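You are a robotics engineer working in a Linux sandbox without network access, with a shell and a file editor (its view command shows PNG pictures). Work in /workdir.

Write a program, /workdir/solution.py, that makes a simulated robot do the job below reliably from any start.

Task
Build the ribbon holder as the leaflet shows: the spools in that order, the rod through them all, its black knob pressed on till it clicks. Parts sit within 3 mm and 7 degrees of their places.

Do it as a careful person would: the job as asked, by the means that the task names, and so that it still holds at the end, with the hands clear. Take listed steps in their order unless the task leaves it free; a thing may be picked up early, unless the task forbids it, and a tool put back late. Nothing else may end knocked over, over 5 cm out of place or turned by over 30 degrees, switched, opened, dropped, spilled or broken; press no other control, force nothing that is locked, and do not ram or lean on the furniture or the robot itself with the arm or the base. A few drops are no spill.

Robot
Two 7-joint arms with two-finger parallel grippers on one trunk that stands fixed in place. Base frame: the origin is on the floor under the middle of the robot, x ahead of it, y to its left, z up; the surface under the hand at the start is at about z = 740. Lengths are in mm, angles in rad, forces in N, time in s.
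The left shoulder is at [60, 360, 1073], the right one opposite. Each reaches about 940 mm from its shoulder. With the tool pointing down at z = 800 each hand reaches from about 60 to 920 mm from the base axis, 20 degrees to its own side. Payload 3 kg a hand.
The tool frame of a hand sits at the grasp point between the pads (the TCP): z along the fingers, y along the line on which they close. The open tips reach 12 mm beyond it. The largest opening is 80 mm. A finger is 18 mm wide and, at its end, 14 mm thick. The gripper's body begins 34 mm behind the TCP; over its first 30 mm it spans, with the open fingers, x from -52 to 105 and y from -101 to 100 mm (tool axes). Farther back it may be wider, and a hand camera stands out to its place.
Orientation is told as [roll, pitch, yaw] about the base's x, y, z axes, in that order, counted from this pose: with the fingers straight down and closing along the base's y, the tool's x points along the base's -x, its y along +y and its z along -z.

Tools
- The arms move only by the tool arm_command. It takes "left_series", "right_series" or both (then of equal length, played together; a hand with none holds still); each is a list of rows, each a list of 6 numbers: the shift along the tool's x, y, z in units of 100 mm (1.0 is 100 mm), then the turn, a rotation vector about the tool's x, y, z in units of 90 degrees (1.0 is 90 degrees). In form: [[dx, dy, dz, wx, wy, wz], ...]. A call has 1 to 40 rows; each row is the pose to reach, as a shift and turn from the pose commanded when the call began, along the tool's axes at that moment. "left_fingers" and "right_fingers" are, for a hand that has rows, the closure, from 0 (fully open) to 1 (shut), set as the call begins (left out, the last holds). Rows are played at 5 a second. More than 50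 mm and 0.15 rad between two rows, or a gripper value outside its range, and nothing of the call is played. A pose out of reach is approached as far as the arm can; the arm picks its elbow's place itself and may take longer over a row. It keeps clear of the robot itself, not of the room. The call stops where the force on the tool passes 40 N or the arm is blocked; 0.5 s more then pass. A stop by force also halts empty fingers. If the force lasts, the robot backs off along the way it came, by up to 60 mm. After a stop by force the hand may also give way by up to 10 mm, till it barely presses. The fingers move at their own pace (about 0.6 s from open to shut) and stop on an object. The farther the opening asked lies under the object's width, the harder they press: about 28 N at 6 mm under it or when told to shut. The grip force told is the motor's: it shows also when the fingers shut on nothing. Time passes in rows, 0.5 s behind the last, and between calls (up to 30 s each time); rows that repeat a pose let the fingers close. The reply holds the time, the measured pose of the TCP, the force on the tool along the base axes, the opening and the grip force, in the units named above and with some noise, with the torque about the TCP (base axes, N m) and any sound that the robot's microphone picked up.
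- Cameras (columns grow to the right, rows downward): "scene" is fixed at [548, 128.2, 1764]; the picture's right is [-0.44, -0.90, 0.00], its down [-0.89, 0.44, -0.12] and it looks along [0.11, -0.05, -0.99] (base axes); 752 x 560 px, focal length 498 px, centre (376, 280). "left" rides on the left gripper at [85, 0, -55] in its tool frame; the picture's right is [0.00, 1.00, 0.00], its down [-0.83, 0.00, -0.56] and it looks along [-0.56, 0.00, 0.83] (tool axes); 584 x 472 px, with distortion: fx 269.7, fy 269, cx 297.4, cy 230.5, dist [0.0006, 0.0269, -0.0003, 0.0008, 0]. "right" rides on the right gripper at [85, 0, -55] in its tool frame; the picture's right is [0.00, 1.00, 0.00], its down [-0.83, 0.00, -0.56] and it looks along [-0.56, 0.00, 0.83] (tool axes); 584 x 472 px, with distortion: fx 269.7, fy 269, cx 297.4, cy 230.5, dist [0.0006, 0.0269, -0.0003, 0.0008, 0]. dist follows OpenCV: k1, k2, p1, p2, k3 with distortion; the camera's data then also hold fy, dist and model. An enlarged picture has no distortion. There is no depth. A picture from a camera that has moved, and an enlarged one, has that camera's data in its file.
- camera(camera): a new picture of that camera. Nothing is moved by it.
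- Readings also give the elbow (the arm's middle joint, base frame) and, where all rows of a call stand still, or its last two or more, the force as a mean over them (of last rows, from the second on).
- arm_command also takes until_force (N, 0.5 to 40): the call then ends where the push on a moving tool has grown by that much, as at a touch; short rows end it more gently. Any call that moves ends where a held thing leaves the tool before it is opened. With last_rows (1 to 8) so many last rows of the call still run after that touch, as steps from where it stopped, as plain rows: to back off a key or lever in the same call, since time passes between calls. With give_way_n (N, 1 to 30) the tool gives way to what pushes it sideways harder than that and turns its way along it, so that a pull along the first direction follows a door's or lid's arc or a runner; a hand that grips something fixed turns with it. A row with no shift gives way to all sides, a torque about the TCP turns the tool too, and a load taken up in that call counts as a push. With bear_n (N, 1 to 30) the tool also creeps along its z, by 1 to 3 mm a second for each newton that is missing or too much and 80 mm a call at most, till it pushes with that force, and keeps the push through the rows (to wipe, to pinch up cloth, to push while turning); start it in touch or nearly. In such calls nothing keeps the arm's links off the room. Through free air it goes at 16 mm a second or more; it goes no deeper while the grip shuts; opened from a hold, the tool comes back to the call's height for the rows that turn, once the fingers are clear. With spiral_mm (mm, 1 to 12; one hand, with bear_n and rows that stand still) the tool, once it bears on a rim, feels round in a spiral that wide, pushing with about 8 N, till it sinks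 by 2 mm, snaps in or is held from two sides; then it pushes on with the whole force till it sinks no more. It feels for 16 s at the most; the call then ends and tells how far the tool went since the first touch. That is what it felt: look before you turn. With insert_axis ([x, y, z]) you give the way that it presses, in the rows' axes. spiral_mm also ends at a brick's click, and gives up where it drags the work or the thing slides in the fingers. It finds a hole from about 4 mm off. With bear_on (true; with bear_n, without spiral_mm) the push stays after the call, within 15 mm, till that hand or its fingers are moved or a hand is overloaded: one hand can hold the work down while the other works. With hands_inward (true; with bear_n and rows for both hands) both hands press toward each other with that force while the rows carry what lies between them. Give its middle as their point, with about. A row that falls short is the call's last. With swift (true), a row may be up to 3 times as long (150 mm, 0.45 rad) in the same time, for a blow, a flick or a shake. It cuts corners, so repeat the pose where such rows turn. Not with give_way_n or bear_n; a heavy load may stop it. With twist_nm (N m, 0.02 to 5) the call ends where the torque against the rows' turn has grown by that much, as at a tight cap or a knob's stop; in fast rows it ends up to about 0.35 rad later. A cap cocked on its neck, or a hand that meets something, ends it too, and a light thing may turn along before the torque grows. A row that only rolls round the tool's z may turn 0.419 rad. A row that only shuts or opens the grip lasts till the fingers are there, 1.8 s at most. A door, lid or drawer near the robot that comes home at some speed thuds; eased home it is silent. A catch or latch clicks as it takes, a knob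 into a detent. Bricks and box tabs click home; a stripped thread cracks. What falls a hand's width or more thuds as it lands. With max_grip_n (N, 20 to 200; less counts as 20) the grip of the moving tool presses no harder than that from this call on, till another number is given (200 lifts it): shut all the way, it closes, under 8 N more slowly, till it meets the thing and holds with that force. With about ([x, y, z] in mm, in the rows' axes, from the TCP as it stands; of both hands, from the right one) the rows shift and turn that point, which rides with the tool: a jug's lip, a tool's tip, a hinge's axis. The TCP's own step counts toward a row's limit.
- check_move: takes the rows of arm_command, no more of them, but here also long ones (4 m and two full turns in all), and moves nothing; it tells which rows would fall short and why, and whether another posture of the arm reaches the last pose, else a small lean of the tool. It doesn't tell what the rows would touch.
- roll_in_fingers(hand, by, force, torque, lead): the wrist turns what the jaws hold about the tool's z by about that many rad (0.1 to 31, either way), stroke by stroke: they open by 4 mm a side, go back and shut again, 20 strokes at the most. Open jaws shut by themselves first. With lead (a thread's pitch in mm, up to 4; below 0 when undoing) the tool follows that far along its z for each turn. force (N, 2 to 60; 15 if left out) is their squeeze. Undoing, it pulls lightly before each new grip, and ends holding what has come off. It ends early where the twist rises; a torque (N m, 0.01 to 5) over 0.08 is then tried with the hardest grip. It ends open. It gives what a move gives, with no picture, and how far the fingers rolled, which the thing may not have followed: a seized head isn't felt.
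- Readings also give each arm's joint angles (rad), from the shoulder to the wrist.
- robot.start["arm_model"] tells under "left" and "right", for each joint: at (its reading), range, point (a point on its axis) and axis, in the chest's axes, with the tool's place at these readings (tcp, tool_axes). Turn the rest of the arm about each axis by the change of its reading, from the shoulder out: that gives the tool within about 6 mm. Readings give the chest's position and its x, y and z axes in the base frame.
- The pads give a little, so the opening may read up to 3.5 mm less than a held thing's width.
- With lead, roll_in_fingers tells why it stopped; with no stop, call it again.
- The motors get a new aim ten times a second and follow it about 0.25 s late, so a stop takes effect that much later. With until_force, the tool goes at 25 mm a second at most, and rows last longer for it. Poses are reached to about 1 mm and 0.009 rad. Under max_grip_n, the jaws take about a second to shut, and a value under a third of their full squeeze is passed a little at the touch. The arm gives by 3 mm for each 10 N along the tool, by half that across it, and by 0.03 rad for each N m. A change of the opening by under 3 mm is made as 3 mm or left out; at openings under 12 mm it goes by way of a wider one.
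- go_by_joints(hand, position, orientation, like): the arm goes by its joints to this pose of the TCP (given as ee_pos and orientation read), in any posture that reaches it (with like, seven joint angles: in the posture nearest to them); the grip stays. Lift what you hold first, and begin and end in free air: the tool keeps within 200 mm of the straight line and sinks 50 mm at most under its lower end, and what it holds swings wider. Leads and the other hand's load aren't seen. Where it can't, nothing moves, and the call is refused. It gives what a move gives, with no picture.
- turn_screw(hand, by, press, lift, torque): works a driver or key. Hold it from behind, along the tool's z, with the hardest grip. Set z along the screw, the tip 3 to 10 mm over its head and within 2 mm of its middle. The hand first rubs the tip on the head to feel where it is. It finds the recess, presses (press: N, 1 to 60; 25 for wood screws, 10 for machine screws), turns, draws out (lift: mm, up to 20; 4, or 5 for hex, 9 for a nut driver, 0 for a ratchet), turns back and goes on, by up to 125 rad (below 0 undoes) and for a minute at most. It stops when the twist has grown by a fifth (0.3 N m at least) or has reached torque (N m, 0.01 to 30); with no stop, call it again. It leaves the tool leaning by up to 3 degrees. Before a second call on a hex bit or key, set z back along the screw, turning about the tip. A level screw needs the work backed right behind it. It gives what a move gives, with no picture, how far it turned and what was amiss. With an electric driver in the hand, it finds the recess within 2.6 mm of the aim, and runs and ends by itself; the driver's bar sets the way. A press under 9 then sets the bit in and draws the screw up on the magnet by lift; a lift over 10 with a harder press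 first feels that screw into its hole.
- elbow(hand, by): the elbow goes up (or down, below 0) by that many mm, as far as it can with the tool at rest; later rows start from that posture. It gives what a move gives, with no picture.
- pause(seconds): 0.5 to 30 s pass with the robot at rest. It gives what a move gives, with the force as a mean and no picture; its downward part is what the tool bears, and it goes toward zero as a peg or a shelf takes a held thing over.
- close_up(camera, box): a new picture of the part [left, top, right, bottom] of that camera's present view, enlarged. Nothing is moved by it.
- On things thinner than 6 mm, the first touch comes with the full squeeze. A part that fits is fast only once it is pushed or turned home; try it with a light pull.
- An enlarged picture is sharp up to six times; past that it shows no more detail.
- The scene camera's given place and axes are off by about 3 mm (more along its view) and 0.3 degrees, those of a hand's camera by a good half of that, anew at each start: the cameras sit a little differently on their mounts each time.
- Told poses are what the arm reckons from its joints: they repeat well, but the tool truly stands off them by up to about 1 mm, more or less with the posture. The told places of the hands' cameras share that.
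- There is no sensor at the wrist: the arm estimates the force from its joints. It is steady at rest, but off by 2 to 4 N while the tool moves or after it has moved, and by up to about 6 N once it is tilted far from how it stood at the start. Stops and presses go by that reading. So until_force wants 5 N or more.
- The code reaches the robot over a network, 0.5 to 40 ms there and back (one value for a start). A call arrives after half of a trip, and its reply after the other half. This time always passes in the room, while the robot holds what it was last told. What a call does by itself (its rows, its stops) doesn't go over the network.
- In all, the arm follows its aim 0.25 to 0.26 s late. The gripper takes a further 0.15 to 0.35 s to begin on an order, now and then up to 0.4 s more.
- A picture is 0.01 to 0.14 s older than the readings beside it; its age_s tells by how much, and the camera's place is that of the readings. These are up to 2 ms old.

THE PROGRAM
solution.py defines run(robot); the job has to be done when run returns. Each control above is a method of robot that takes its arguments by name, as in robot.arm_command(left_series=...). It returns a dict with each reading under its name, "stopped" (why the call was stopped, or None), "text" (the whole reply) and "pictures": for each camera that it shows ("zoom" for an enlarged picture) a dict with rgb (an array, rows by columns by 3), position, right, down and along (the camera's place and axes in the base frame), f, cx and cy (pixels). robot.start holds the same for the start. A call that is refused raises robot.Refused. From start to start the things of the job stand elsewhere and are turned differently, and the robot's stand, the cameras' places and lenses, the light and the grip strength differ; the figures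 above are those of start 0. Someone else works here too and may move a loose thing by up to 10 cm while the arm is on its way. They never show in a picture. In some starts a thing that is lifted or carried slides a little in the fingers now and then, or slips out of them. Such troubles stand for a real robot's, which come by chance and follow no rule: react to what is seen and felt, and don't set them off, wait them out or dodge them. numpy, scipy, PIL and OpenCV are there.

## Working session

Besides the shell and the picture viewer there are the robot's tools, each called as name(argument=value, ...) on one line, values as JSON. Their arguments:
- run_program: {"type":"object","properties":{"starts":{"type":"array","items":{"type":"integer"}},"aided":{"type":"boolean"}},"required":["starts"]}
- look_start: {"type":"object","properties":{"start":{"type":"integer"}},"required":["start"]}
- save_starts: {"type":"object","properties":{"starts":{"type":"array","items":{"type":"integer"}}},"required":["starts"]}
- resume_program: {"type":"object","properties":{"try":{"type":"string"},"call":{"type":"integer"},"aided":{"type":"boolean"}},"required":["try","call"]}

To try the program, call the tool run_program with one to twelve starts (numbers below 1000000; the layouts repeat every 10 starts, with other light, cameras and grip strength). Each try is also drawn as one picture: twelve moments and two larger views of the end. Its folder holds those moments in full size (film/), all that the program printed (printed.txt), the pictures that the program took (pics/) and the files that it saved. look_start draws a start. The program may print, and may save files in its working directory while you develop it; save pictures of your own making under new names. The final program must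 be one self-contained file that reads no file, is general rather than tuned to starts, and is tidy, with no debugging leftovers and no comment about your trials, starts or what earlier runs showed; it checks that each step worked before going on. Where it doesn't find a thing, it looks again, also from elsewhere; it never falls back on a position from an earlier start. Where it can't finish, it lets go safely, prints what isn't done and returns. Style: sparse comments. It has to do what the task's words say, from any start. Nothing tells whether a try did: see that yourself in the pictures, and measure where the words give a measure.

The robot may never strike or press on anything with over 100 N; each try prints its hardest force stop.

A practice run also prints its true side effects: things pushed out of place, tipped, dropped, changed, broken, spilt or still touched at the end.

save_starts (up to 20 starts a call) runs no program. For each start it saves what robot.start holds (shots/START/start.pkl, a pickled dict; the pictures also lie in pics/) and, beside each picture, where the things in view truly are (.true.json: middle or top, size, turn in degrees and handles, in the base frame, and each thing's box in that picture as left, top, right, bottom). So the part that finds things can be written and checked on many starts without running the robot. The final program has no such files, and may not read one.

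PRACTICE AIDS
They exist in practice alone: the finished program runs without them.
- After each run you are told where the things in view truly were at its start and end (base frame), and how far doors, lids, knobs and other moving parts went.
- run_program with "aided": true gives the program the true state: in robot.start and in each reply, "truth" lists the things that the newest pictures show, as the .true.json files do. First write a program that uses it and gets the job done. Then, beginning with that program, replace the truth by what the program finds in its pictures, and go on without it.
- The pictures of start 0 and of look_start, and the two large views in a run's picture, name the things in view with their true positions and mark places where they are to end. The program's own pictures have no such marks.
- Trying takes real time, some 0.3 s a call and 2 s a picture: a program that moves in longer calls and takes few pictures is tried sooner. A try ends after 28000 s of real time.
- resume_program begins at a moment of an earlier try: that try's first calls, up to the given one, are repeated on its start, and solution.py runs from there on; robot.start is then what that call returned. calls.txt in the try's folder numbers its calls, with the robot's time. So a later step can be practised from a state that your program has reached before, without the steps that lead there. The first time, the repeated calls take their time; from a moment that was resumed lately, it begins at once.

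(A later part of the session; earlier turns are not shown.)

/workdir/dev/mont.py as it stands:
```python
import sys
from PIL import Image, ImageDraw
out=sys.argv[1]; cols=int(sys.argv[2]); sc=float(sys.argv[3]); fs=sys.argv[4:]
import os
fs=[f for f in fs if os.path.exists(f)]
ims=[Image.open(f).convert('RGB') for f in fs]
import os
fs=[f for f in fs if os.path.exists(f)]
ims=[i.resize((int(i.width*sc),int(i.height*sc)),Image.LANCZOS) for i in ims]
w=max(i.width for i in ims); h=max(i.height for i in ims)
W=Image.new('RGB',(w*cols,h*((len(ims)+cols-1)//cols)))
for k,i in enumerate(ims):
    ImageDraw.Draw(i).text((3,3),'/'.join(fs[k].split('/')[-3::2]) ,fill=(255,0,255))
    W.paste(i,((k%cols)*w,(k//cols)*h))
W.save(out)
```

run_program(starts=[268,269,270,271,272,273,274,275,276,277,278,279])

```text
start 268: the program ran to its end; ended at 623 s after 437 calls; force stops 0; side effects: none; picture: runs/052_start268/film.png
truly, at the start (base frame, mm): ribbon holder base middle [809.0, -99.0, 751.0], turned -7.0 degrees; satin ribbon spool middle [795.0, 98.0, 771.0], turned 38.0 degrees; satin ribbon spool middle [705.0, 181.0, 771.0], turned 38.0 degrees; satin ribbon spool middle [795.0, 208.0, 771.0], turned 38.0 degrees; satin ribbon spool middle [705.0, 125.0, 771.0], turned 38.0 degrees; satin ribbon spool middle [795.0, 153.0, 771.0], turned 38.0 degrees; end panel middle [682.0, -265.0, 754.0], turned 57.0 degrees; end panel middle [628.0, -84.0, 746.0], turned -101.0 degrees; spool rod middle [751.0, -420.0, 764.0], turned -90.0 degrees; top rail middle [723.0, -350.0, 754.0], turned 0.0 degrees; rod knob middle [698.0, -497.0, 750.0], turned -16.0 degrees; reel board middle [750.0, 153.0, 747.0], turned -90.0 degrees; holder parts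 board middle [750.0, -345.0, 752.0], turned -90.0 degrees
truly, at the end (base frame, mm): ribbon holder base middle [629.0, -56.0, 751.0], turned -90.0 degrees; satin ribbon spool middle [629.0, 2.0, 778.0], turned 0.0 degrees; satin ribbon spool middle [629.0, -28.0, 778.0], turned 180.0 degrees; satin ribbon spool middle [629.0, -57.0, 778.0], turned 180.0 degrees; satin ribbon spool middle [629.0, -86.0, 778.0], turned 0.0 degrees; satin ribbon spool middle [629.0, -115.0, 778.0], turned 180.0 degrees; end panel middle [629.0, 28.0, 796.0], turned 93.0 degrees; end panel middle [629.0, -140.0, 796.0], turned -93.0 degrees; spool rod middle [629.0, -59.0, 778.0], turned 0.0 degrees; top rail middle [629.0, -56.0, 834.0], turned -90.0 degrees; rod knob middle [629.0, 45.0, 778.0], turned 180.0 degrees
Trouble: the right arm stopped on its way: stopped in row 5 (right hand): the held thing left the tool; the commanded pose is now the measured one
Trouble: the second panel slipped out of the fingers
The ribbon holder is built.

start 269: the program ran to its end; ended at 619 s after 403 calls; force stops 0; side effects: none; picture: runs/052_start269/film.png
truly, at the start (base frame, mm): ribbon holder base middle [743.0, -144.0, 751.0], turned 136.0 degrees; satin ribbon spool middle [795.0, 48.0, 771.0], turned 38.0 degrees; satin ribbon spool middle [705.0, 131.0, 771.0], turned 38.0 degrees; satin ribbon spool middle [795.0, 158.0, 771.0], turned 38.0 degrees; satin ribbon spool middle [705.0, 75.0, 771.0], turned 38.0 degrees; satin ribbon spool middle [795.0, 103.0, 771.0], turned 38.0 degrees; end panel middle [917.0, -213.0, 746.0], turned 88.0 degrees; end panel middle [764.0, -325.0, 754.0], turned -175.0 degrees; spool rod middle [751.0, -470.0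, 764.0], turned -90.0 degrees; top rail middle [707.0, -408.0, 754.0], turned -1.0 degrees; rod knob middle [668.0, -325.0, 758.0], turned 76.0 degrees; reel board middle [750.0, 103.0, 747.0], turned -90.0 degrees; holder parts board middle [750.0, -395.0, 752.0], turned -90.0 degrees
truly, at the end (base frame, mm): ribbon holder base middle [632.0, -120.0, 751.0], turned -90.0 degrees; satin ribbon spool middle [632.0, -61.0, 778.0], turned 0.0 degrees; satin ribbon spool middle [632.0, -90.0, 778.0], turned 180.0 degrees; satin ribbon spool middle [632.0, -119.0, 778.0], turned 180.0 degrees; satin ribbon spool middle [631.0, -148.0, 778.0], turned 0.0 degrees; satin ribbon spool middle [631.0, -178.0, 778.0], turned 0.0 degrees; end panel middle [632.0, -204.0, 796.0], turned 89.0 degrees; end panel middle [632.0, -36.0, 796.0], turned -89.0 degrees; spool rod middle [632.0, -122.0, 778.0], turned 0.0 degrees; top rail middle [632.0, -119.0, 834.0], turned 90.0 degrees; rod knob middle [632.0, -19.0, 778.0], turned 180.0 degrees; holder parts board middle [750.0, -395.0, 752.0], turned -90.0 degrees
Trouble: the left arm stopped on its way: stopped in row 5 (left hand): the held thing left the tool; the commanded pose is now the measured one
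Trouble: the red spool slipped out of the fingers
The ribbon holder is built.

start 270: the program ran to its end; ended at 572 s after 386 calls; force stops 0; side effects: none; picture: runs/052_start270/film.png
truly, at the start (base frame, mm): ribbon holder base middle [733.0, 63.0, 751.0], turned 51.0 degrees; satin ribbon spool middle [795.0, 248.0, 771.0], turned 38.0 degrees; satin ribbon spool middle [705.0, 331.0, 771.0], turned 38.0 degrees; satin ribbon spool middle [795.0, 358.0, 771.0], turned 38.0 degrees; satin ribbon spool middle [705.0, 275.0, 771.0], turned 38.0 degrees; satin ribbon spool middle [795.0, 303.0, 771.0], turned 38.0 degrees; end panel middle [600.0, 256.0, 746.0], turned 88.0 degrees; end panel middle [727.0, -127.0, 754.0], turned 3.0 degrees; spool rod middle [751.0, -270.0, 764.0], turned -90.0 degrees; top rail middle [723.0, -200.0, 754.0], turned 0.0 degrees; rod knob middle [897.0, 101.0, 750.0], turned -15.0 degrees; holder parts board middle [750.0, -195.0, 752.0], turned -90.0 degrees; reel board middle [750.0, 303.0, 747.0], turned -90.0 degrees
truly, at the end (base frame, mm): ribbon holder base middle [632.0, 55.0, 751.0], turned -90.0 degrees; satin ribbon spool middle [632.0, 113.0, 778.0], turned -180.0 degrees; satin ribbon spool middle [632.0, 84.0, 778.0], turned -180.0 degrees; satin ribbon spool middle [632.0, 56.0, 778.0], turned -180.0 degrees; satin ribbon spool middle [632.0, 26.0, 778.0], turned 0.0 degrees; satin ribbon spool middle [632.0, -2.0, 778.0], turned 0.0 degrees; end panel middle [633.0, -29.0, 796.0], turned -88.0 degrees; end panel middle [631.0, 139.0, 796.0], turned 89.0 degrees; spool rod middle [632.0, 53.0, 778.0], turned 0.0 degrees; top rail middle [633.0, 56.0, 834.0], turned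 90.0 degrees; rod knob middle [631.0, 156.0, 778.0], turned -179.0 degrees
Trouble: the left arm stopped on its way: stopped in row 10 (left hand): the held thing left the tool; the commanded pose is now the measured one
Trouble: the base slipped out of the fingers
The ribbon holder is built.

start 271: the program ran to its end; ended at 635 s after 398 calls; force stops 0; side effects: none; picture: runs/052_start271/film.png
truly, at the start (base frame, mm): ribbon holder base middle [796.0, -159.0, 751.0], turned -102.0 degrees; satin ribbon spool middle [795.0, 48.0, 771.0], turned 38.0 degrees; satin ribbon spool middle [705.0, 131.0, 771.0], turned 38.0 degrees; satin ribbon spool middle [795.0, 158.0, 771.0], turned 38.0 degrees; satin ribbon spool middle [705.0, 75.0, 771.0], turned 38.0 degrees; satin ribbon spool middle [795.0, 103.0, 771.0], turned 38.0 degrees; end panel middle [935.0, -267.0, 746.0], turned -121.0 degrees; end panel middle [637.0, -177.0, 746.0], turned 7.0 degrees; spool rod middle [730.0, -497.0, 764.0], turned -91.0 degrees; top rail middle [704.0, -383.0, 754.0], turned -151.0 degrees; rod knob middle [633.0, -278.0, 750.0], turned -91.0 degrees; reel board middle [750.0, 103.0, 747.0], turned -90.0 degrees; holder parts board middle [730.0, -421.0, 752.0], turned -91.0 degrees
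truly, at the end (base frame, mm): ribbon holder base middle [631.0, -107.0, 751.0], turned -89.0 degrees; satin ribbon spool middle [631.0, -49.0, 778.0], turned 1.0 degrees; satin ribbon spool middle [631.0, -78.0, 778.0], turned 1.0 degrees; satin ribbon spool middle [631.0, -107.0, 778.0], turned -179.0 degrees; satin ribbon spool middle [632.0, -136.0, 778.0], turned 1.0 degrees; satin ribbon spool middle [632.0, -165.0, 778.0], turned 1.0 degrees; end panel middle [631.0, -22.0, 796.0], turned 91.0 degrees; end panel middle [632.0, -191.0, 796.0], turned -90.0 degrees; spool rod middle [631.0, -109.0, 778.0], turned 1.0 degrees; top rail middle [631.0, -106.0, 834.0], turned -89.0 degrees; rod knob middle [630.0, -6.0, 778.0], turned 1.0 degrees; holder parts board middle [731.0, -420.0, 752.0], turned -91.0 degrees
Trouble: the fingers did not close on the knob
The ribbon holder is built.

start 272: the program ran to its end; ended at 706 s after 451 calls; force stops 0; side effects: none; picture: runs/052_start272/film.png
truly, at the start (base frame, mm): ribbon holder base middle [756.0, -77.0, 751.0], turned -113.0 degrees; satin ribbon spool middle [795.0, 98.0, 771.0], turned 38.0 degrees; satin ribbon spool middle [705.0, 181.0, 771.0], turned 38.0 degrees; satin ribbon spool middle [795.0, 208.0, 771.0], turned 38.0 degrees; satin ribbon spool middle [705.0, 125.0, 771.0], turned 38.0 degrees; satin ribbon spool middle [795.0, 153.0, 771.0], turned 38.0 degrees; end panel middle [866.0, -282.0, 754.0], turned 13.0 degrees; end panel middle [612.0, -178.0, 746.0], turned -94.0 degrees; spool rod middle [757.0, -457.0, 764.0], turned -87.0 degrees; top rail middle [726.0, -388.0, 754.0], turned 3.0 degrees; rod knob middle [636.0, -331.0, 758.0], turned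 -115.0 degrees; holder parts board middle [753.0, -382.0, 752.0], turned -87.0 degrees; reel board middle [750.0, 153.0, 747.0], turned -90.0 degrees; yellow t-shirt middle [772.0, -623.0, 762.0], its own corners (two of the hem, then the upper outer ends) [[721.0, -630.0, 745.0], [740.0, -621.0, 742.0], [810.0, -680.0, 741.0], [688.0, -545.0, 741.0]], the middle of its top edge [820.0, -579.0, 742.0], 22% lying open
truly, at the end (base frame, mm): ribbon holder base middle [691.0, -58.0, 751.0], turned -70.0 degrees; satin ribbon spool middle [672.0, -3.0, 778.0], turned 20.0 degrees; satin ribbon spool middle [681.0, -31.0, 778.0], turned 20.0 degrees; satin ribbon spool middle [691.0, -58.0, 778.0], turned -160.0 degrees; satin ribbon spool middle [701.0, -85.0, 778.0], turned 20.0 degrees; satin ribbon spool middle [711.0, -112.0, 778.0], turned -160.0 degrees; end panel middle [720.0, -137.0, 796.0], turned 96.0 degrees; end panel middle [663.0, 22.0, 796.0], turned -55.0 degrees; spool rod middle [692.0, -60.0, 778.0], turned 20.0 degrees; top rail middle [691.0, -57.0, 834.0], turned 110.0 degrees; rod knob middle [657.0, 38.0, 778.0], turned 20.0 degrees; holder parts board middle [753.0, -383.0, 752.0], turned -87.0 degrees
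Trouble: the first panel can be neither taken nor drawn nearer
Trouble: the left arm stopped on its way: stopped in row 4 (left hand): the held thing left the tool; the commanded pose is now the measured one
Trouble: the yellow spool slipped out of the fingers
The ribbon holder is built.

start 273: the program ran to its end; ended at 449 s after 336 calls; force stops 0; side effects: none; picture: runs/052_start273/film.png
truly, at the start (base frame, mm): ribbon holder base middle [824.0, 80.0, 751.0], turned 47.0 degrees; satin ribbon spool middle [795.0, 248.0, 771.0], turned 38.0 degrees; satin ribbon spool middle [705.0, 331.0, 771.0], turned 38.0 degrees; satin ribbon spool middle [795.0, 358.0, 771.0], turned 38.0 degrees; satin ribbon spool middle [705.0, 275.0, 771.0], turned 38.0 degrees; satin ribbon spool middle [795.0, 303.0, 771.0], turned 38.0 degrees; end panel middle [628.0, 137.0, 746.0], turned 2.0 degrees; end panel middle [632.0, -3.0, 746.0], turned -91.0 degrees; spool rod middle [784.0, -278.0, 764.0], turned -80.0 degrees; top rail middle [745.0, -214.0, 754.0], turned 10.0 degrees; rod knob middle [645.0, -290.0, 758.0], turned 105.0 degrees; reel board middle [750.0, 303.0, 747.0], turned -90.0 degrees; holder parts board middle [770.0, -204.0, 752.0], turned -80.0 degrees
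truly, at the end (base frame, mm): ribbon holder base middle [633.0, 95.0, 751.0], turned -89.0 degrees; satin ribbon spool middle [632.0, 152.0, 778.0], turned 1.0 degrees; satin ribbon spool middle [632.0, 124.0, 778.0], turned -179.0 degrees; satin ribbon spool middle [633.0, 94.0, 778.0], turned 1.0 degrees; satin ribbon spool middle [633.0, 66.0, 778.0], turned -179.0 degrees; satin ribbon spool middle [633.0, 37.0, 778.0], turned 1.0 degrees; end panel middle [632.0, 179.0, 796.0], turned -90.0 degrees; end panel middle [633.0, 11.0, 796.0], turned 91.0 degrees; spool rod middle [633.0, 92.0, 778.0], turned 1.0 degrees; top rail middle [632.0, 95.0, 834.0], turned 91.0 degrees; rod knob middle [631.0, 196.0, 778.0], turned -179.0 degrees
Trouble: the fingers met something above the second panel
The ribbon holder is built.

start 274: the program ran to its end; ended at 518 s after 353 calls; force stops 0; side effects: none; picture: runs/052_start274/film.png
truly, at the start (base frame, mm): ribbon holder base middle [769.0, -60.0, 751.0], turned -94.0 degrees; satin ribbon spool middle [790.0, 151.0, 771.0], turned 37.0 degrees; satin ribbon spool middle [702.0, 236.0, 771.0], turned 36.0 degrees; satin ribbon spool middle [793.0, 260.0, 771.0], turned 36.0 degrees; satin ribbon spool middle [700.0, 180.0, 771.0], turned 37.0 degrees; satin ribbon spool middle [791.0, 206.0, 771.0], turned 36.0 degrees; end panel middle [649.0, -174.0, 751.0], turned 75.0 degrees; end panel middle [849.0, -222.0, 754.0], turned 160.0 degrees; spool rod middle [732.0, -380.0, 764.0], turned -87.0 degrees; top rail middle [700.0, -311.0, 754.0], turned 3.0 degrees; rod knob middle [897.0, -98.0, 750.0], turned 33.0 degrees; holder parts board middle [727.0, -305.0, 752.0],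 turned -87.0 degrees; reel board middle [746.0, 207.0, 747.0], turned -91.0 degrees; yellow t-shirt middle [772.0, -573.0, 762.0], its own corners (two of the hem, then the upper outer ends) [[721.0, -580.0, 745.0], [740.0, -571.0, 742.0], [810.0, -630.0, 741.0], [688.0, -495.0, 741.0]], the middle of its top edge [820.0, -529.0, 742.0], 22% lying open
truly, at the end (base frame, mm): ribbon holder base middle [631.0, 6.0, 751.0], turned -89.0 degrees; satin ribbon spool middle [630.0, 64.0, 778.0], turned 1.0 degrees; satin ribbon spool middle [631.0, 35.0, 778.0], turned 1.0 degrees; satin ribbon spool middle [631.0, 6.0, 778.0], turned 1.0 degrees; satin ribbon spool middle [632.0, -23.0, 778.0], turned 1.0 degrees; satin ribbon spool middle [632.0, -52.0, 778.0], turned 1.0 degrees; end panel middle [633.0, -78.0, 796.0], turned -84.0 degrees; end panel middle [630.0, 90.0, 796.0], turned -58.0 degrees; spool rod middle [632.0, 3.0, 778.0], turned 1.0 degrees; top rail middle [632.0, 6.0, 834.0], turned 91.0 degrees; rod knob middle [630.0, 107.0, 778.0], turned 1.0 degrees; holder parts board middle [727.0, -305.0, 752.0], turned -87.0 degrees
The ribbon holder is built.

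start 275: the program ran to its end; ended at 618 s after 408 calls; force stops 0; side effects: none; picture: runs/052_start275/film.png
truly, at the start (base frame, mm): ribbon holder base middle [783.0, -45.0, 751.0], turned 48.0 degrees; satin ribbon spool middle [795.0, 148.0, 771.0], turned 38.0 degrees; satin ribbon spool middle [705.0, 231.0, 771.0], turned 38.0 degrees; satin ribbon spool middle [795.0, 258.0, 771.0], turned 38.0 degrees; satin ribbon spool middle [705.0, 175.0, 771.0], turned 38.0 degrees; satin ribbon spool middle [795.0, 203.0, 771.0], turned 38.0 degrees; end panel middle [608.0, -25.0, 746.0], turned 131.0 degrees; end panel middle [757.0, -229.0, 754.0], turned -14.0 degrees; spool rod middle [769.0, -379.0, 764.0], turned -90.0 degrees; top rail middle [741.0, -309.0, 754.0], turned 0.0 degrees; rod knob middle [645.0, -196.0, 758.0], turned 44.0 degrees; holder parts board middle [768.0, -304.0, 752.0], turned -90.0 degrees; reel board middle [750.0, 203.0, 747.0], turned -90.0 degrees; yellow t-shirt middle [772.0, -573.0, 762.0], its own corners (two of the hem, then the upper outer ends) [[721.0, -580.0, 745.0], [740.0, -571.0, 742.0], [810.0, -630.0, 741.0], [688.0, -495.0, 741.0]], the middle of its top edge [820.0, -529.0, 742.0], 22% lying open
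truly, at the end (base frame, mm): ribbon holder base middle [637.0, -15.0, 751.0], turned -90.0 degrees; satin ribbon spool middle [637.0, 43.0, 778.0], turned 0.0 degrees; satin ribbon spool middle [637.0, 13.0, 778.0], turned 0.0 degrees; satin ribbon spool middle [637.0, -15.0, 778.0], turned 180.0 degrees; satin ribbon spool middle [637.0, -44.0, 778.0], turned 0.0 degrees; satin ribbon spool middle [637.0, -73.0, 778.0], turned 0.0 degrees; end panel middle [637.0, 69.0, 796.0], turned 110.0 degrees; end panel middle [637.0, -99.0, 796.0], turned -133.0 degrees; spool rod middle [637.0, -18.0, 778.0], turned 0.0 degrees; top rail middle [637.0, -15.0, 834.0], turned 90.0 degrees; rod knob middle [637.0, 86.0, 778.0], turned 0.0 degrees
The ribbon holder is built.

start 276: the program ran to its end; ended at 452 s after 313 calls; force stops 0; side effects: none; picture: runs/052_start276/film.png
truly, at the start (base frame, mm): ribbon holder base middle [817.0, -93.0, 751.0], turned -19.0 degrees; satin ribbon spool middle [795.0, 98.0, 771.0], turned 38.0 degrees; satin ribbon spool middle [705.0, 181.0, 771.0], turned 38.0 degrees; satin ribbon spool middle [795.0, 208.0, 771.0], turned 38.0 degrees; satin ribbon spool middle [705.0, 125.0, 771.0], turned 38.0 degrees; satin ribbon spool middle [795.0, 153.0, 771.0], turned 38.0 degrees; end panel middle [586.0, -13.0, 746.0], turned -89.0 degrees; end panel middle [597.0, -155.0, 746.0], turned -103.0 degrees; spool rod middle [773.0, -451.0, 764.0], turned -94.0 degrees; top rail middle [751.0, -379.0, 754.0], turned -4.0 degrees; rod knob middle [662.0, -203.0, 750.0], turned -44.0 degrees; reel board middle [750.0, 153.0, 747.0], turned -90.0 degrees; holder parts board middle [778.0, -376.0, 752.0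], turned -94.0 degrees
truly, at the end (base frame, mm): ribbon holder base middle [698.0, -65.0, 751.0], turned -70.0 degrees; satin ribbon spool middle [678.0, -11.0, 778.0], turned 20.0 degrees; satin ribbon spool middle [688.0, -38.0, 778.0], turned 20.0 degrees; satin ribbon spool middle [698.0, -65.0, 778.0], turned -160.0 degrees; satin ribbon spool middle [708.0, -93.0, 778.0], turned -160.0 degrees; satin ribbon spool middle [718.0, -120.0, 778.0], turned 20.0 degrees; end panel middle [726.0, -144.0, 796.0], turned -67.0 degrees; end panel middle [669.0, 14.0, 796.0], turned 113.0 degrees; spool rod middle [699.0, -67.0, 778.0], turned 20.0 degrees; top rail middle [698.0, -65.0, 834.0], turned 110.0 degrees; rod knob middle [663.0, 30.0, 778.0], turned 20.0 degrees
The ribbon holder is built.

start 277: the program ran to its end; ended at 896 s after 571 calls; force stops 0; side effects: none; picture: runs/052_start277/film.png
truly, at the start (base frame, mm): ribbon holder base middle [745.0, -49.0, 751.0], turned -138.0 degrees; satin ribbon spool middle [795.0, 148.0, 771.0], turned 38.0 degrees; satin ribbon spool middle [705.0, 231.0, 771.0], turned 38.0 degrees; satin ribbon spool middle [795.0, 258.0, 771.0], turned 38.0 degrees; satin ribbon spool middle [705.0, 175.0, 771.0], turned 38.0 degrees; satin ribbon spool middle [795.0, 203.0, 771.0], turned 38.0 degrees; end panel middle [674.0, -223.0, 754.0], turned -5.0 degrees; end panel middle [888.0, -298.0, 752.0], turned -73.0 degrees; spool rod middle [726.0, -373.0, 764.0], turned -95.0 degrees; top rail middle [683.0, -286.0, 754.0], turned -2.0 degrees; rod knob middle [812.0, -309.0, 758.0], turned 63.0 degrees; reel board middle [750.0, 203.0, 747.0], turned -90.0 degrees; holder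 parts board middle [732.0, -298.0, 752.0], turned -95.0 degrees
truly, at the end (base frame, mm): ribbon holder base middle [632.0, -5.0, 751.0], turned -89.0 degrees; satin ribbon spool middle [631.0, 53.0, 778.0], turned 1.0 degrees; satin ribbon spool middle [631.0, 25.0, 778.0], turned 1.0 degrees; satin ribbon spool middle [632.0, -4.0, 778.0], turned 1.0 degrees; satin ribbon spool middle [632.0, -34.0, 778.0], turned 1.0 degrees; satin ribbon spool middle [633.0, -62.0, 778.0], turned 1.0 degrees; end panel middle [631.0, 79.0, 796.0], turned 90.0 degrees; end panel middle [633.0, -89.0, 796.0], turned -87.0 degrees; spool rod middle [632.0, -7.0, 778.0], turned 1.0 degrees; top rail middle [632.0, -4.0, 834.0], turned -89.0 degrees; rod knob middle [630.0, 96.0, 778.0], turned -179.0 degrees; holder parts board middle [732.0, -299.0, 752.0], turned -95.0 degrees
Trouble: the fingers did not close on the knob
Trouble: the fingers met something above the second panel
Trouble: the fingers met something above the second panel
Trouble: the fingers met something above the second panel
Trouble: the second panel does not go into its seat
The ribbon holder is built.

start 278: the program ran to its end; ended at 533 s after 361 calls; force stops 0; side effects: none; picture: runs/052_start278/film.png
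truly, at the start (base frame, mm): ribbon holder base middle [809.0, -99.0, 751.0], turned -7.0 degrees; satin ribbon spool middle [795.0, 98.0, 771.0], turned 38.0 degrees; satin ribbon spool middle [705.0, 181.0, 771.0], turned 38.0 degrees; satin ribbon spool middle [795.0, 208.0, 771.0], turned 38.0 degrees; satin ribbon spool middle [705.0, 125.0, 771.0], turned 38.0 degrees; satin ribbon spool middle [795.0, 153.0, 771.0], turned 38.0 degrees; end panel middle [682.0, -265.0, 754.0], turned 57.0 degrees; end panel middle [628.0, -84.0, 746.0], turned -101.0 degrees; spool rod middle [751.0, -420.0, 764.0], turned -90.0 degrees; top rail middle [723.0, -350.0, 754.0], turned 0.0 degrees; rod knob middle [698.0, -497.0, 750.0], turned -16.0 degrees; reel board middle [750.0, 153.0, 747.0], turned -90.0 degrees; holder parts board middle [750.0, -345.0, 752.0], turned -90.0 degrees
truly, at the end (base frame, mm): ribbon holder base middle [630.0, -57.0, 751.0], turned -89.0 degrees; satin ribbon spool middle [630.0, 1.0, 778.0], turned 1.0 degrees; satin ribbon spool middle [630.0, -28.0, 778.0], turned 1.0 degrees; satin ribbon spool middle [630.0, -56.0, 778.0], turned -179.0 degrees; satin ribbon spool middle [630.0, -86.0, 778.0], turned -179.0 degrees; satin ribbon spool middle [631.0, -114.0, 778.0], turned 1.0 degrees; end panel middle [630.0, 28.0, 796.0], turned 90.0 degrees; end panel middle [631.0, -140.0, 796.0], turned -89.0 degrees; spool rod middle [630.0, -59.0, 778.0], turned 0.0 degrees; top rail middle [630.0, -56.0, 834.0], turned 90.0 degrees; rod knob middle [629.0, 45.0, 778.0], turned -180.0 degrees; holder parts board middle [750.0, -345.0, 752.0], turned -90.0 degrees
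The ribbon holder is built.

start 279: the program ran to its end; ended at 610 s after 368 calls; force stops 0; side effects: none; picture: runs/052_start279/film.png
truly, at the start (base frame, mm): ribbon holder base middle [743.0, -144.0, 751.0], turned 136.0 degrees; satin ribbon spool middle [795.0, 48.0, 771.0], turned 38.0 degrees; satin ribbon spool middle [705.0, 131.0, 771.0], turned 38.0 degrees; satin ribbon spool middle [795.0, 158.0, 771.0], turned 38.0 degrees; satin ribbon spool middle [705.0, 75.0, 771.0], turned 38.0 degrees; satin ribbon spool middle [795.0, 103.0, 771.0], turned 38.0 degrees; end panel middle [917.0, -213.0, 746.0], turned 88.0 degrees; end panel middle [764.0, -325.0, 754.0], turned -175.0 degrees; spool rod middle [751.0, -470.0, 764.0], turned -90.0 degrees; top rail middle [707.0, -408.0, 754.0], turned -1.0 degrees; rod knob middle [668.0, -325.0, 758.0], turned 76.0 degrees; holder parts board middle [750.0, -395.0, 752.0], turned -90.0 degrees
truly, at the end (base frame, mm): ribbon holder base middle [633.0, -118.0, 751.0], turned -90.0 degrees; satin ribbon spool middle [633.0, -61.0, 778.0], turned 0.0 degrees; satin ribbon spool middle [633.0, -89.0, 778.0], turned 0.0 degrees; satin ribbon spool middle [633.0, -118.0, 778.0], turned 180.0 degrees; satin ribbon spool middle [633.0, -147.0, 778.0], turned 0.0 degrees; satin ribbon spool middle [632.0, -176.0, 778.0], turned 0.0 degrees; end panel middle [632.0, -202.0, 796.0], turned -89.0 degrees; end panel middle [634.0, -34.0, 796.0], turned 89.0 degrees; spool rod middle [633.0, -121.0, 778.0], turned 0.0 degrees; top rail middle [633.0, -118.0, 834.0], turned 90.0 degrees; rod knob middle [634.0, -18.0, 778.0], turned 0.0 degrees; holder parts board middle [750.0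, -395.0, 752.0], turned -90.0 degrees
NoGrip: there is no way to take the knob
The ribbon holder is built.
```

View /workdir/runs/052_start275/film.png

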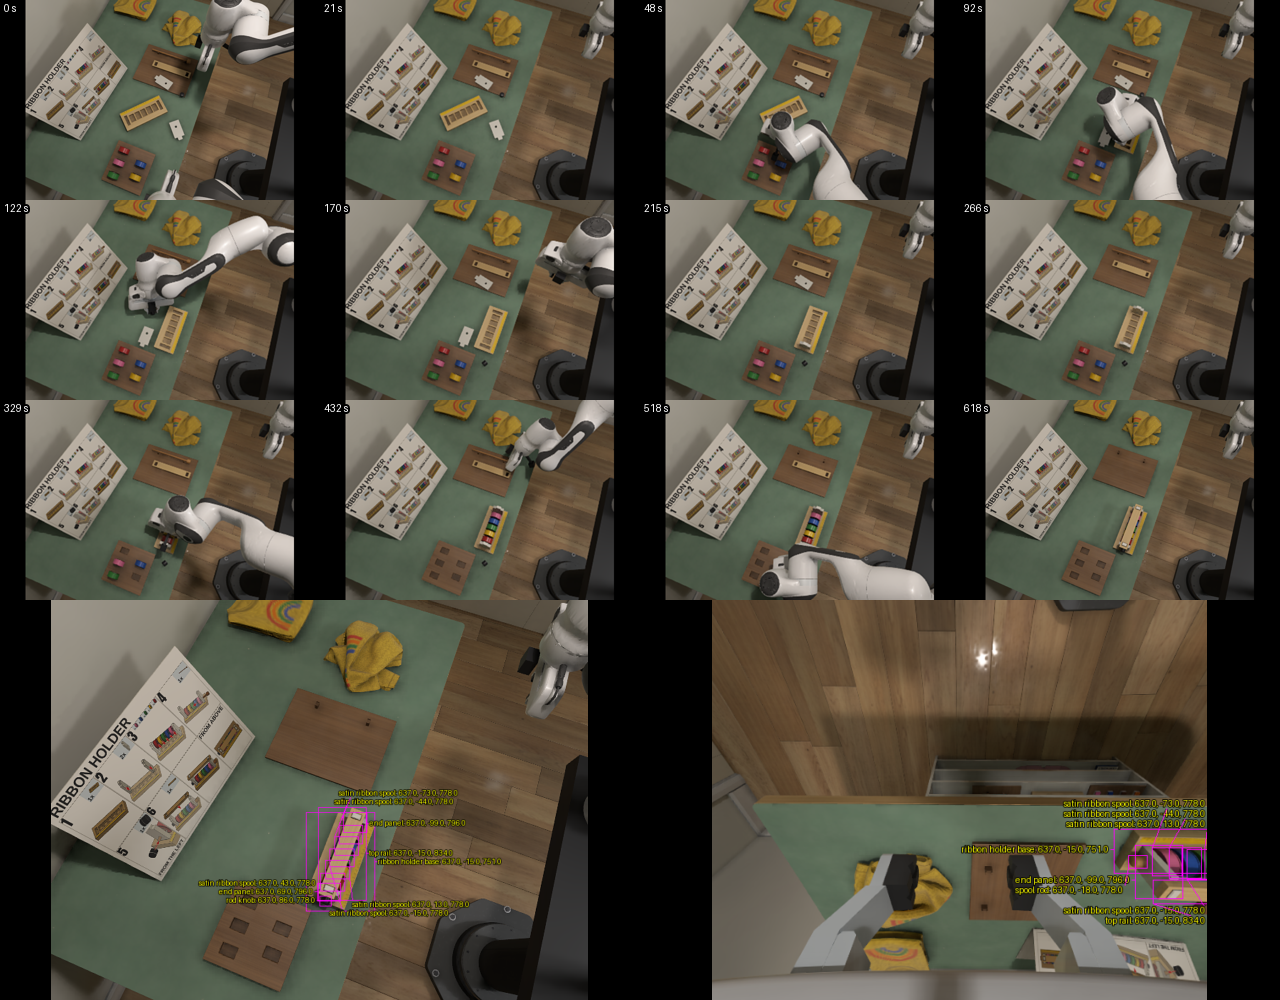

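```bash
cd /workdir; ls runs/052_start275 runs/052_start275/film; for s in 268 269 270 271 272 273 274 275 276 277 278 279; do cmp solution.py runs/052_start$s/solution.py; ls runs/052_start$s/pics/*.png | sort -V | tail -1; done
```

```text
runs/052_start275:
calls.txt
film
film.png
pics
printed.txt
solution.py

runs/052_start275/film:
00_0s.png
01_21s.png
02_48s.png
03_92s.png
04_122s.png
05_170s.png
06_215s.png
07_266s.png
08_329s.png
09_432s.png
10_518s.png
11_618s.png
runs/052_start268/pics/478_right.png
runs/052_start269/pics/443_right.png
runs/052_start270/pics/428_left.png
runs/052_start271/pics/438_right.png
runs/052_start272/pics/494_right.png
runs/052_start273/pics/373_right.png
runs/052_start274/pics/388_right.png
runs/052_start275/pics/448_right.png
runs/052_start276/pics/351_right.png
runs/052_start277/pics/612_right.png
runs/052_start278/pics/401_right.png
runs/052_start279/pics/405_right.png
```

```bash
cd /workdir; python3 dev/mont.py /tmp/a.png 4 0.8 $(for s in 268 269 270 271 272 273 274 275 276 277 278 279; do ls runs/052_start$s/pics/*.png | sort -V | tail -1; done)
```

```text
(no output)
```

View /tmp/a.png

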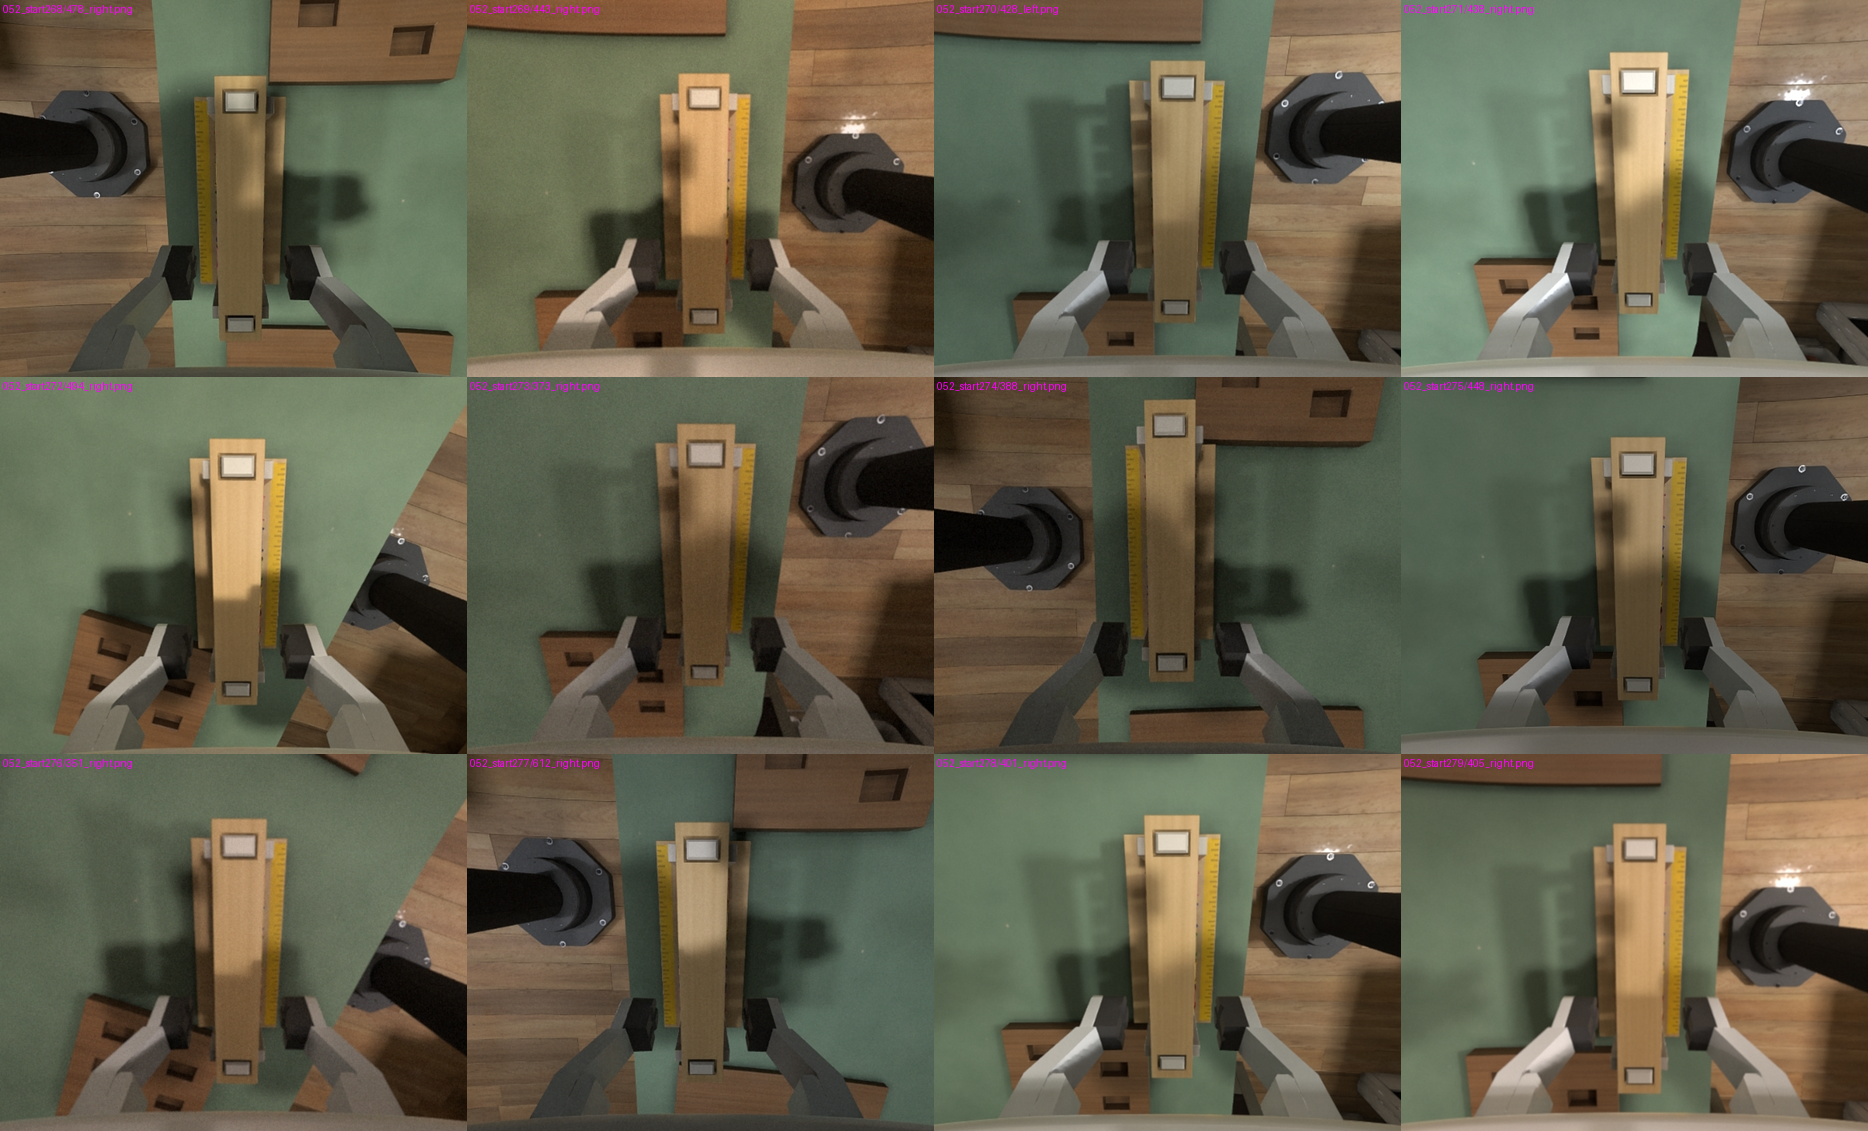

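```bash
cd /workdir; d=runs/052_start277; ls $d/film | tr '\n' ' '; ls $d/pics/*.png | sort -V | sed 's/.*\///' | sed -n 22,110p | tr '\n' ' '; sed -n 1,3p $d/calls.txt
```

```text
00_0s.png 01_22s.png 02_64s.png 03_120s.png 04_195s.png 05_252s.png 06_324s.png 07_390s.png 08_527s.png 09_649s.png 10_847s.png 11_896s.png 040_right.png 046_right.png 051_right.png 059_right.png 065_right.png 070_right.png 071_zoom.png 081_scene.png 082_zoom.png 083_scene.png 084_zoom.png 085_zoom.png 090_right.png 091_zoom.png 099_right.png 105_right.png 106_zoom.png 111_right.png 123_right.png 134_right.png 139_right.png 146_right.png 152_right.png 156_right.png 164_scene.png 165_zoom.png 166_zoom.png 170_right.png 178_scene.png 179_zoom.png 180_zoom.png 184_right.png 191_scene.png 192_zoom.png 193_zoom.png 197_right.png 206_right.png 212_right.png 218_right.png 225_right.png 230_right.png 236_right.png 243_right.png 246_right.png 253_right.png 255_right.png 258_right.png 265_right.png 268_right.png 272_right.png 278_right.png 287_right.png 292_right.png 296_scene.png 297_zoom.png 298_zoom.png 302_right.png 306_right.png 313_right.png 319_right.png 323_right.png 330_right.png 336_right.png 340_right.png 348_right.png 351_right.png 357_right.png 360_right.png 364_right.png 372_right.png 377_right.png 381_right.png 388_right.png 391_right.png 398_right.png 401_right.png 409_left.png 418_left.png 427_left.png 431_left.png 438_left.png 448_left.png 453_left.png 460_left.png 470_left.png 474_left.png 483_left.png 493_left.png 497_left.png 1 2.4 s arm_command
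2 3.8 s arm_command
3 3.8 s camera
```

```bash
cd /workdir; d=runs/052_start277/pics; python3 dev/mont.py /tmp/a.png 4 0.8 $d/111_right.png $d/134_right.png $d/146_right.png $d/156_right.png $d/170_right.png $d/184_right.png $d/197_right.png $d/212_right.png $d/243_right.png $d/246_right.png $d/255_right.png $d/272_right.png
```

```text
(no output)
```

View /tmp/a.png

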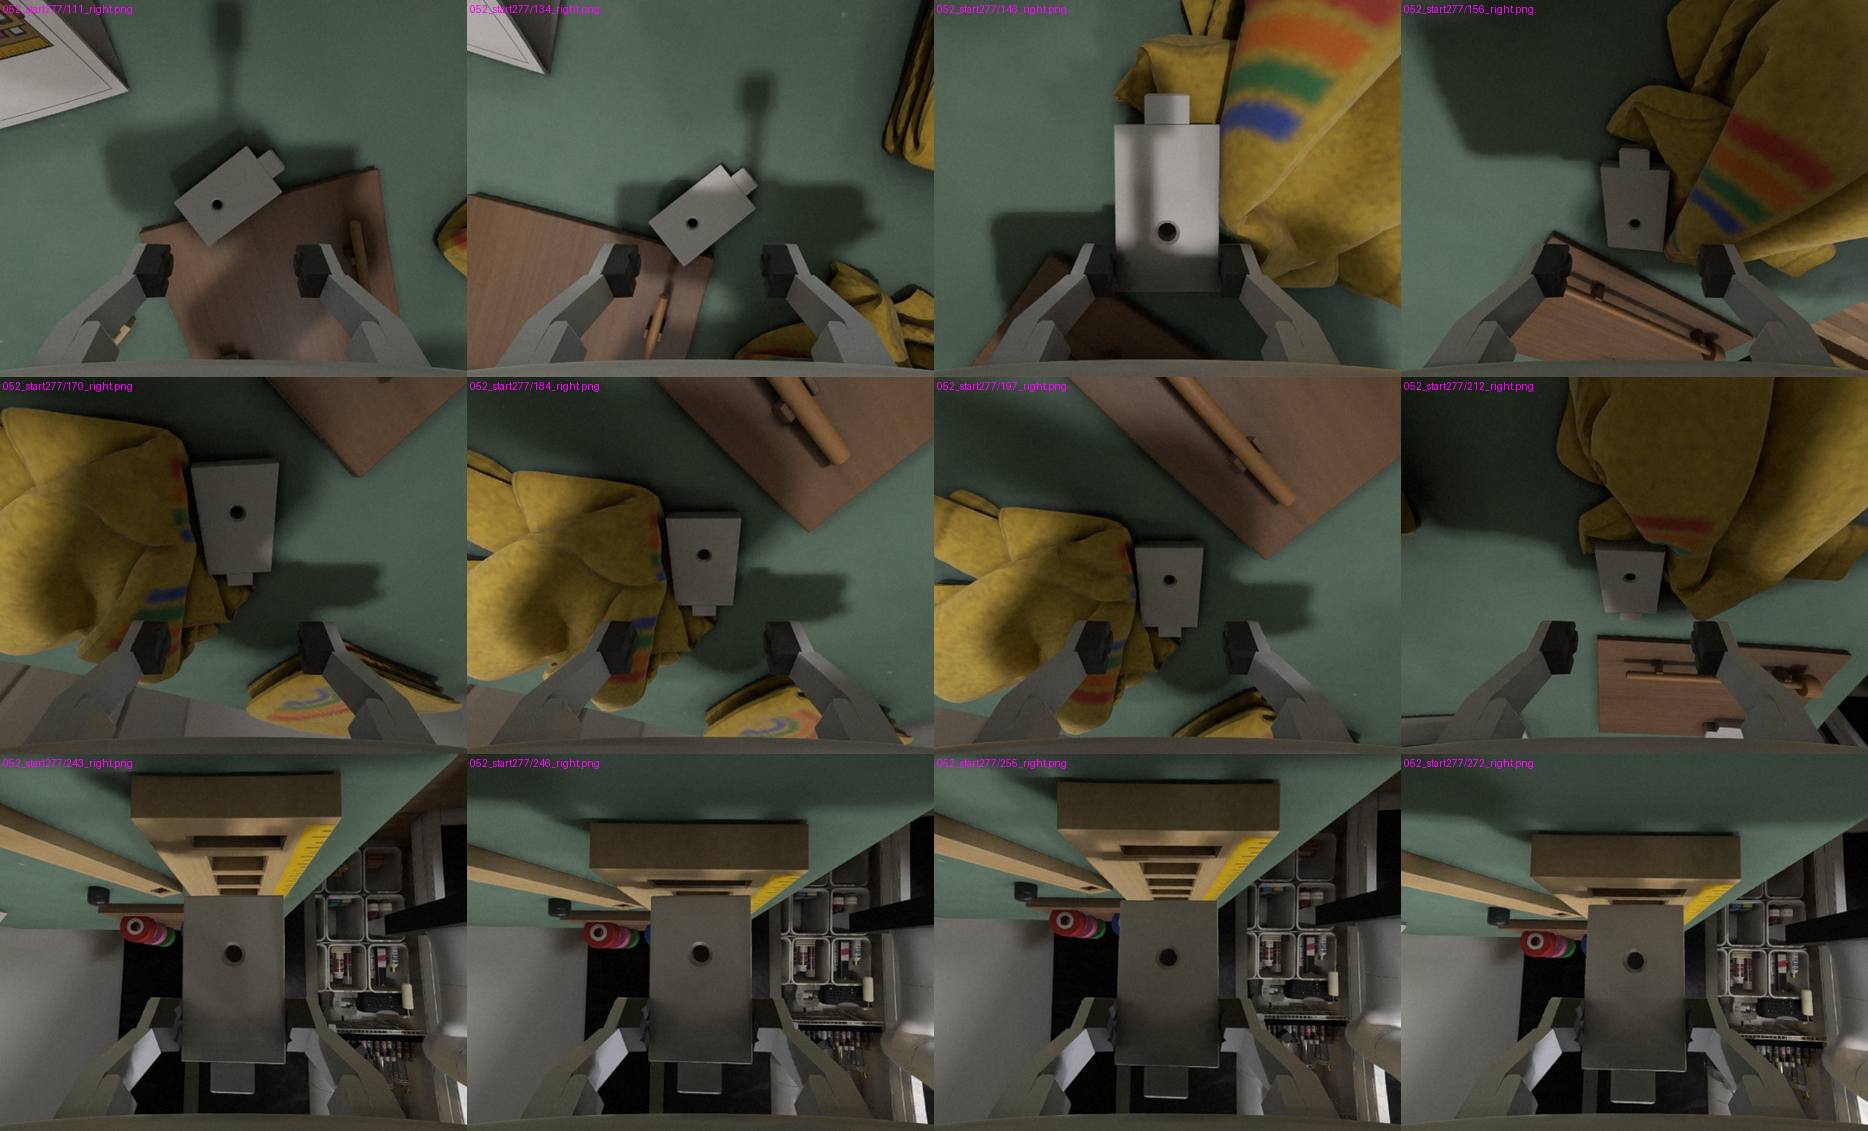

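```bash
cd /workdir; sed -n '/^def seen_cells/,/^def guesses/p' dev/src/25_search.py; ls runs/052_start277/pics/*.png | sort -V | head -8; ls shots | head -30 | tr '\n' ' '
```

```text
def seen_cells(view):
    coarse = PLANE[2::4, 2::4]
    return view.sees(coarse.reshape(-1, 3)).reshape(coarse.shape[:2]).repeat(4, 0).repeat(4, 1)


def guesses(view, kind, heights, allowed):
runs/052_start277/pics/000_left.png
runs/052_start277/pics/000_right.png
runs/052_start277/pics/000_scene.png
runs/052_start277/pics/003_scene.png
runs/052_start277/pics/004_zoom.png
runs/052_start277/pics/005_zoom.png
runs/052_start277/pics/009_right.png
runs/052_start277/pics/012_zoom.png
0 1 10 101 102 103 104 105 106 107 108 109 11 110 111 112 113 114 115 116 117 118 119 12 120 13 14 15 16 17 
```

save_starts(starts=[277])

```text
shots/277: start.pkl, pics/000_scene.true.json, pics/000_right.true.json, pics/000_left.true.json
```

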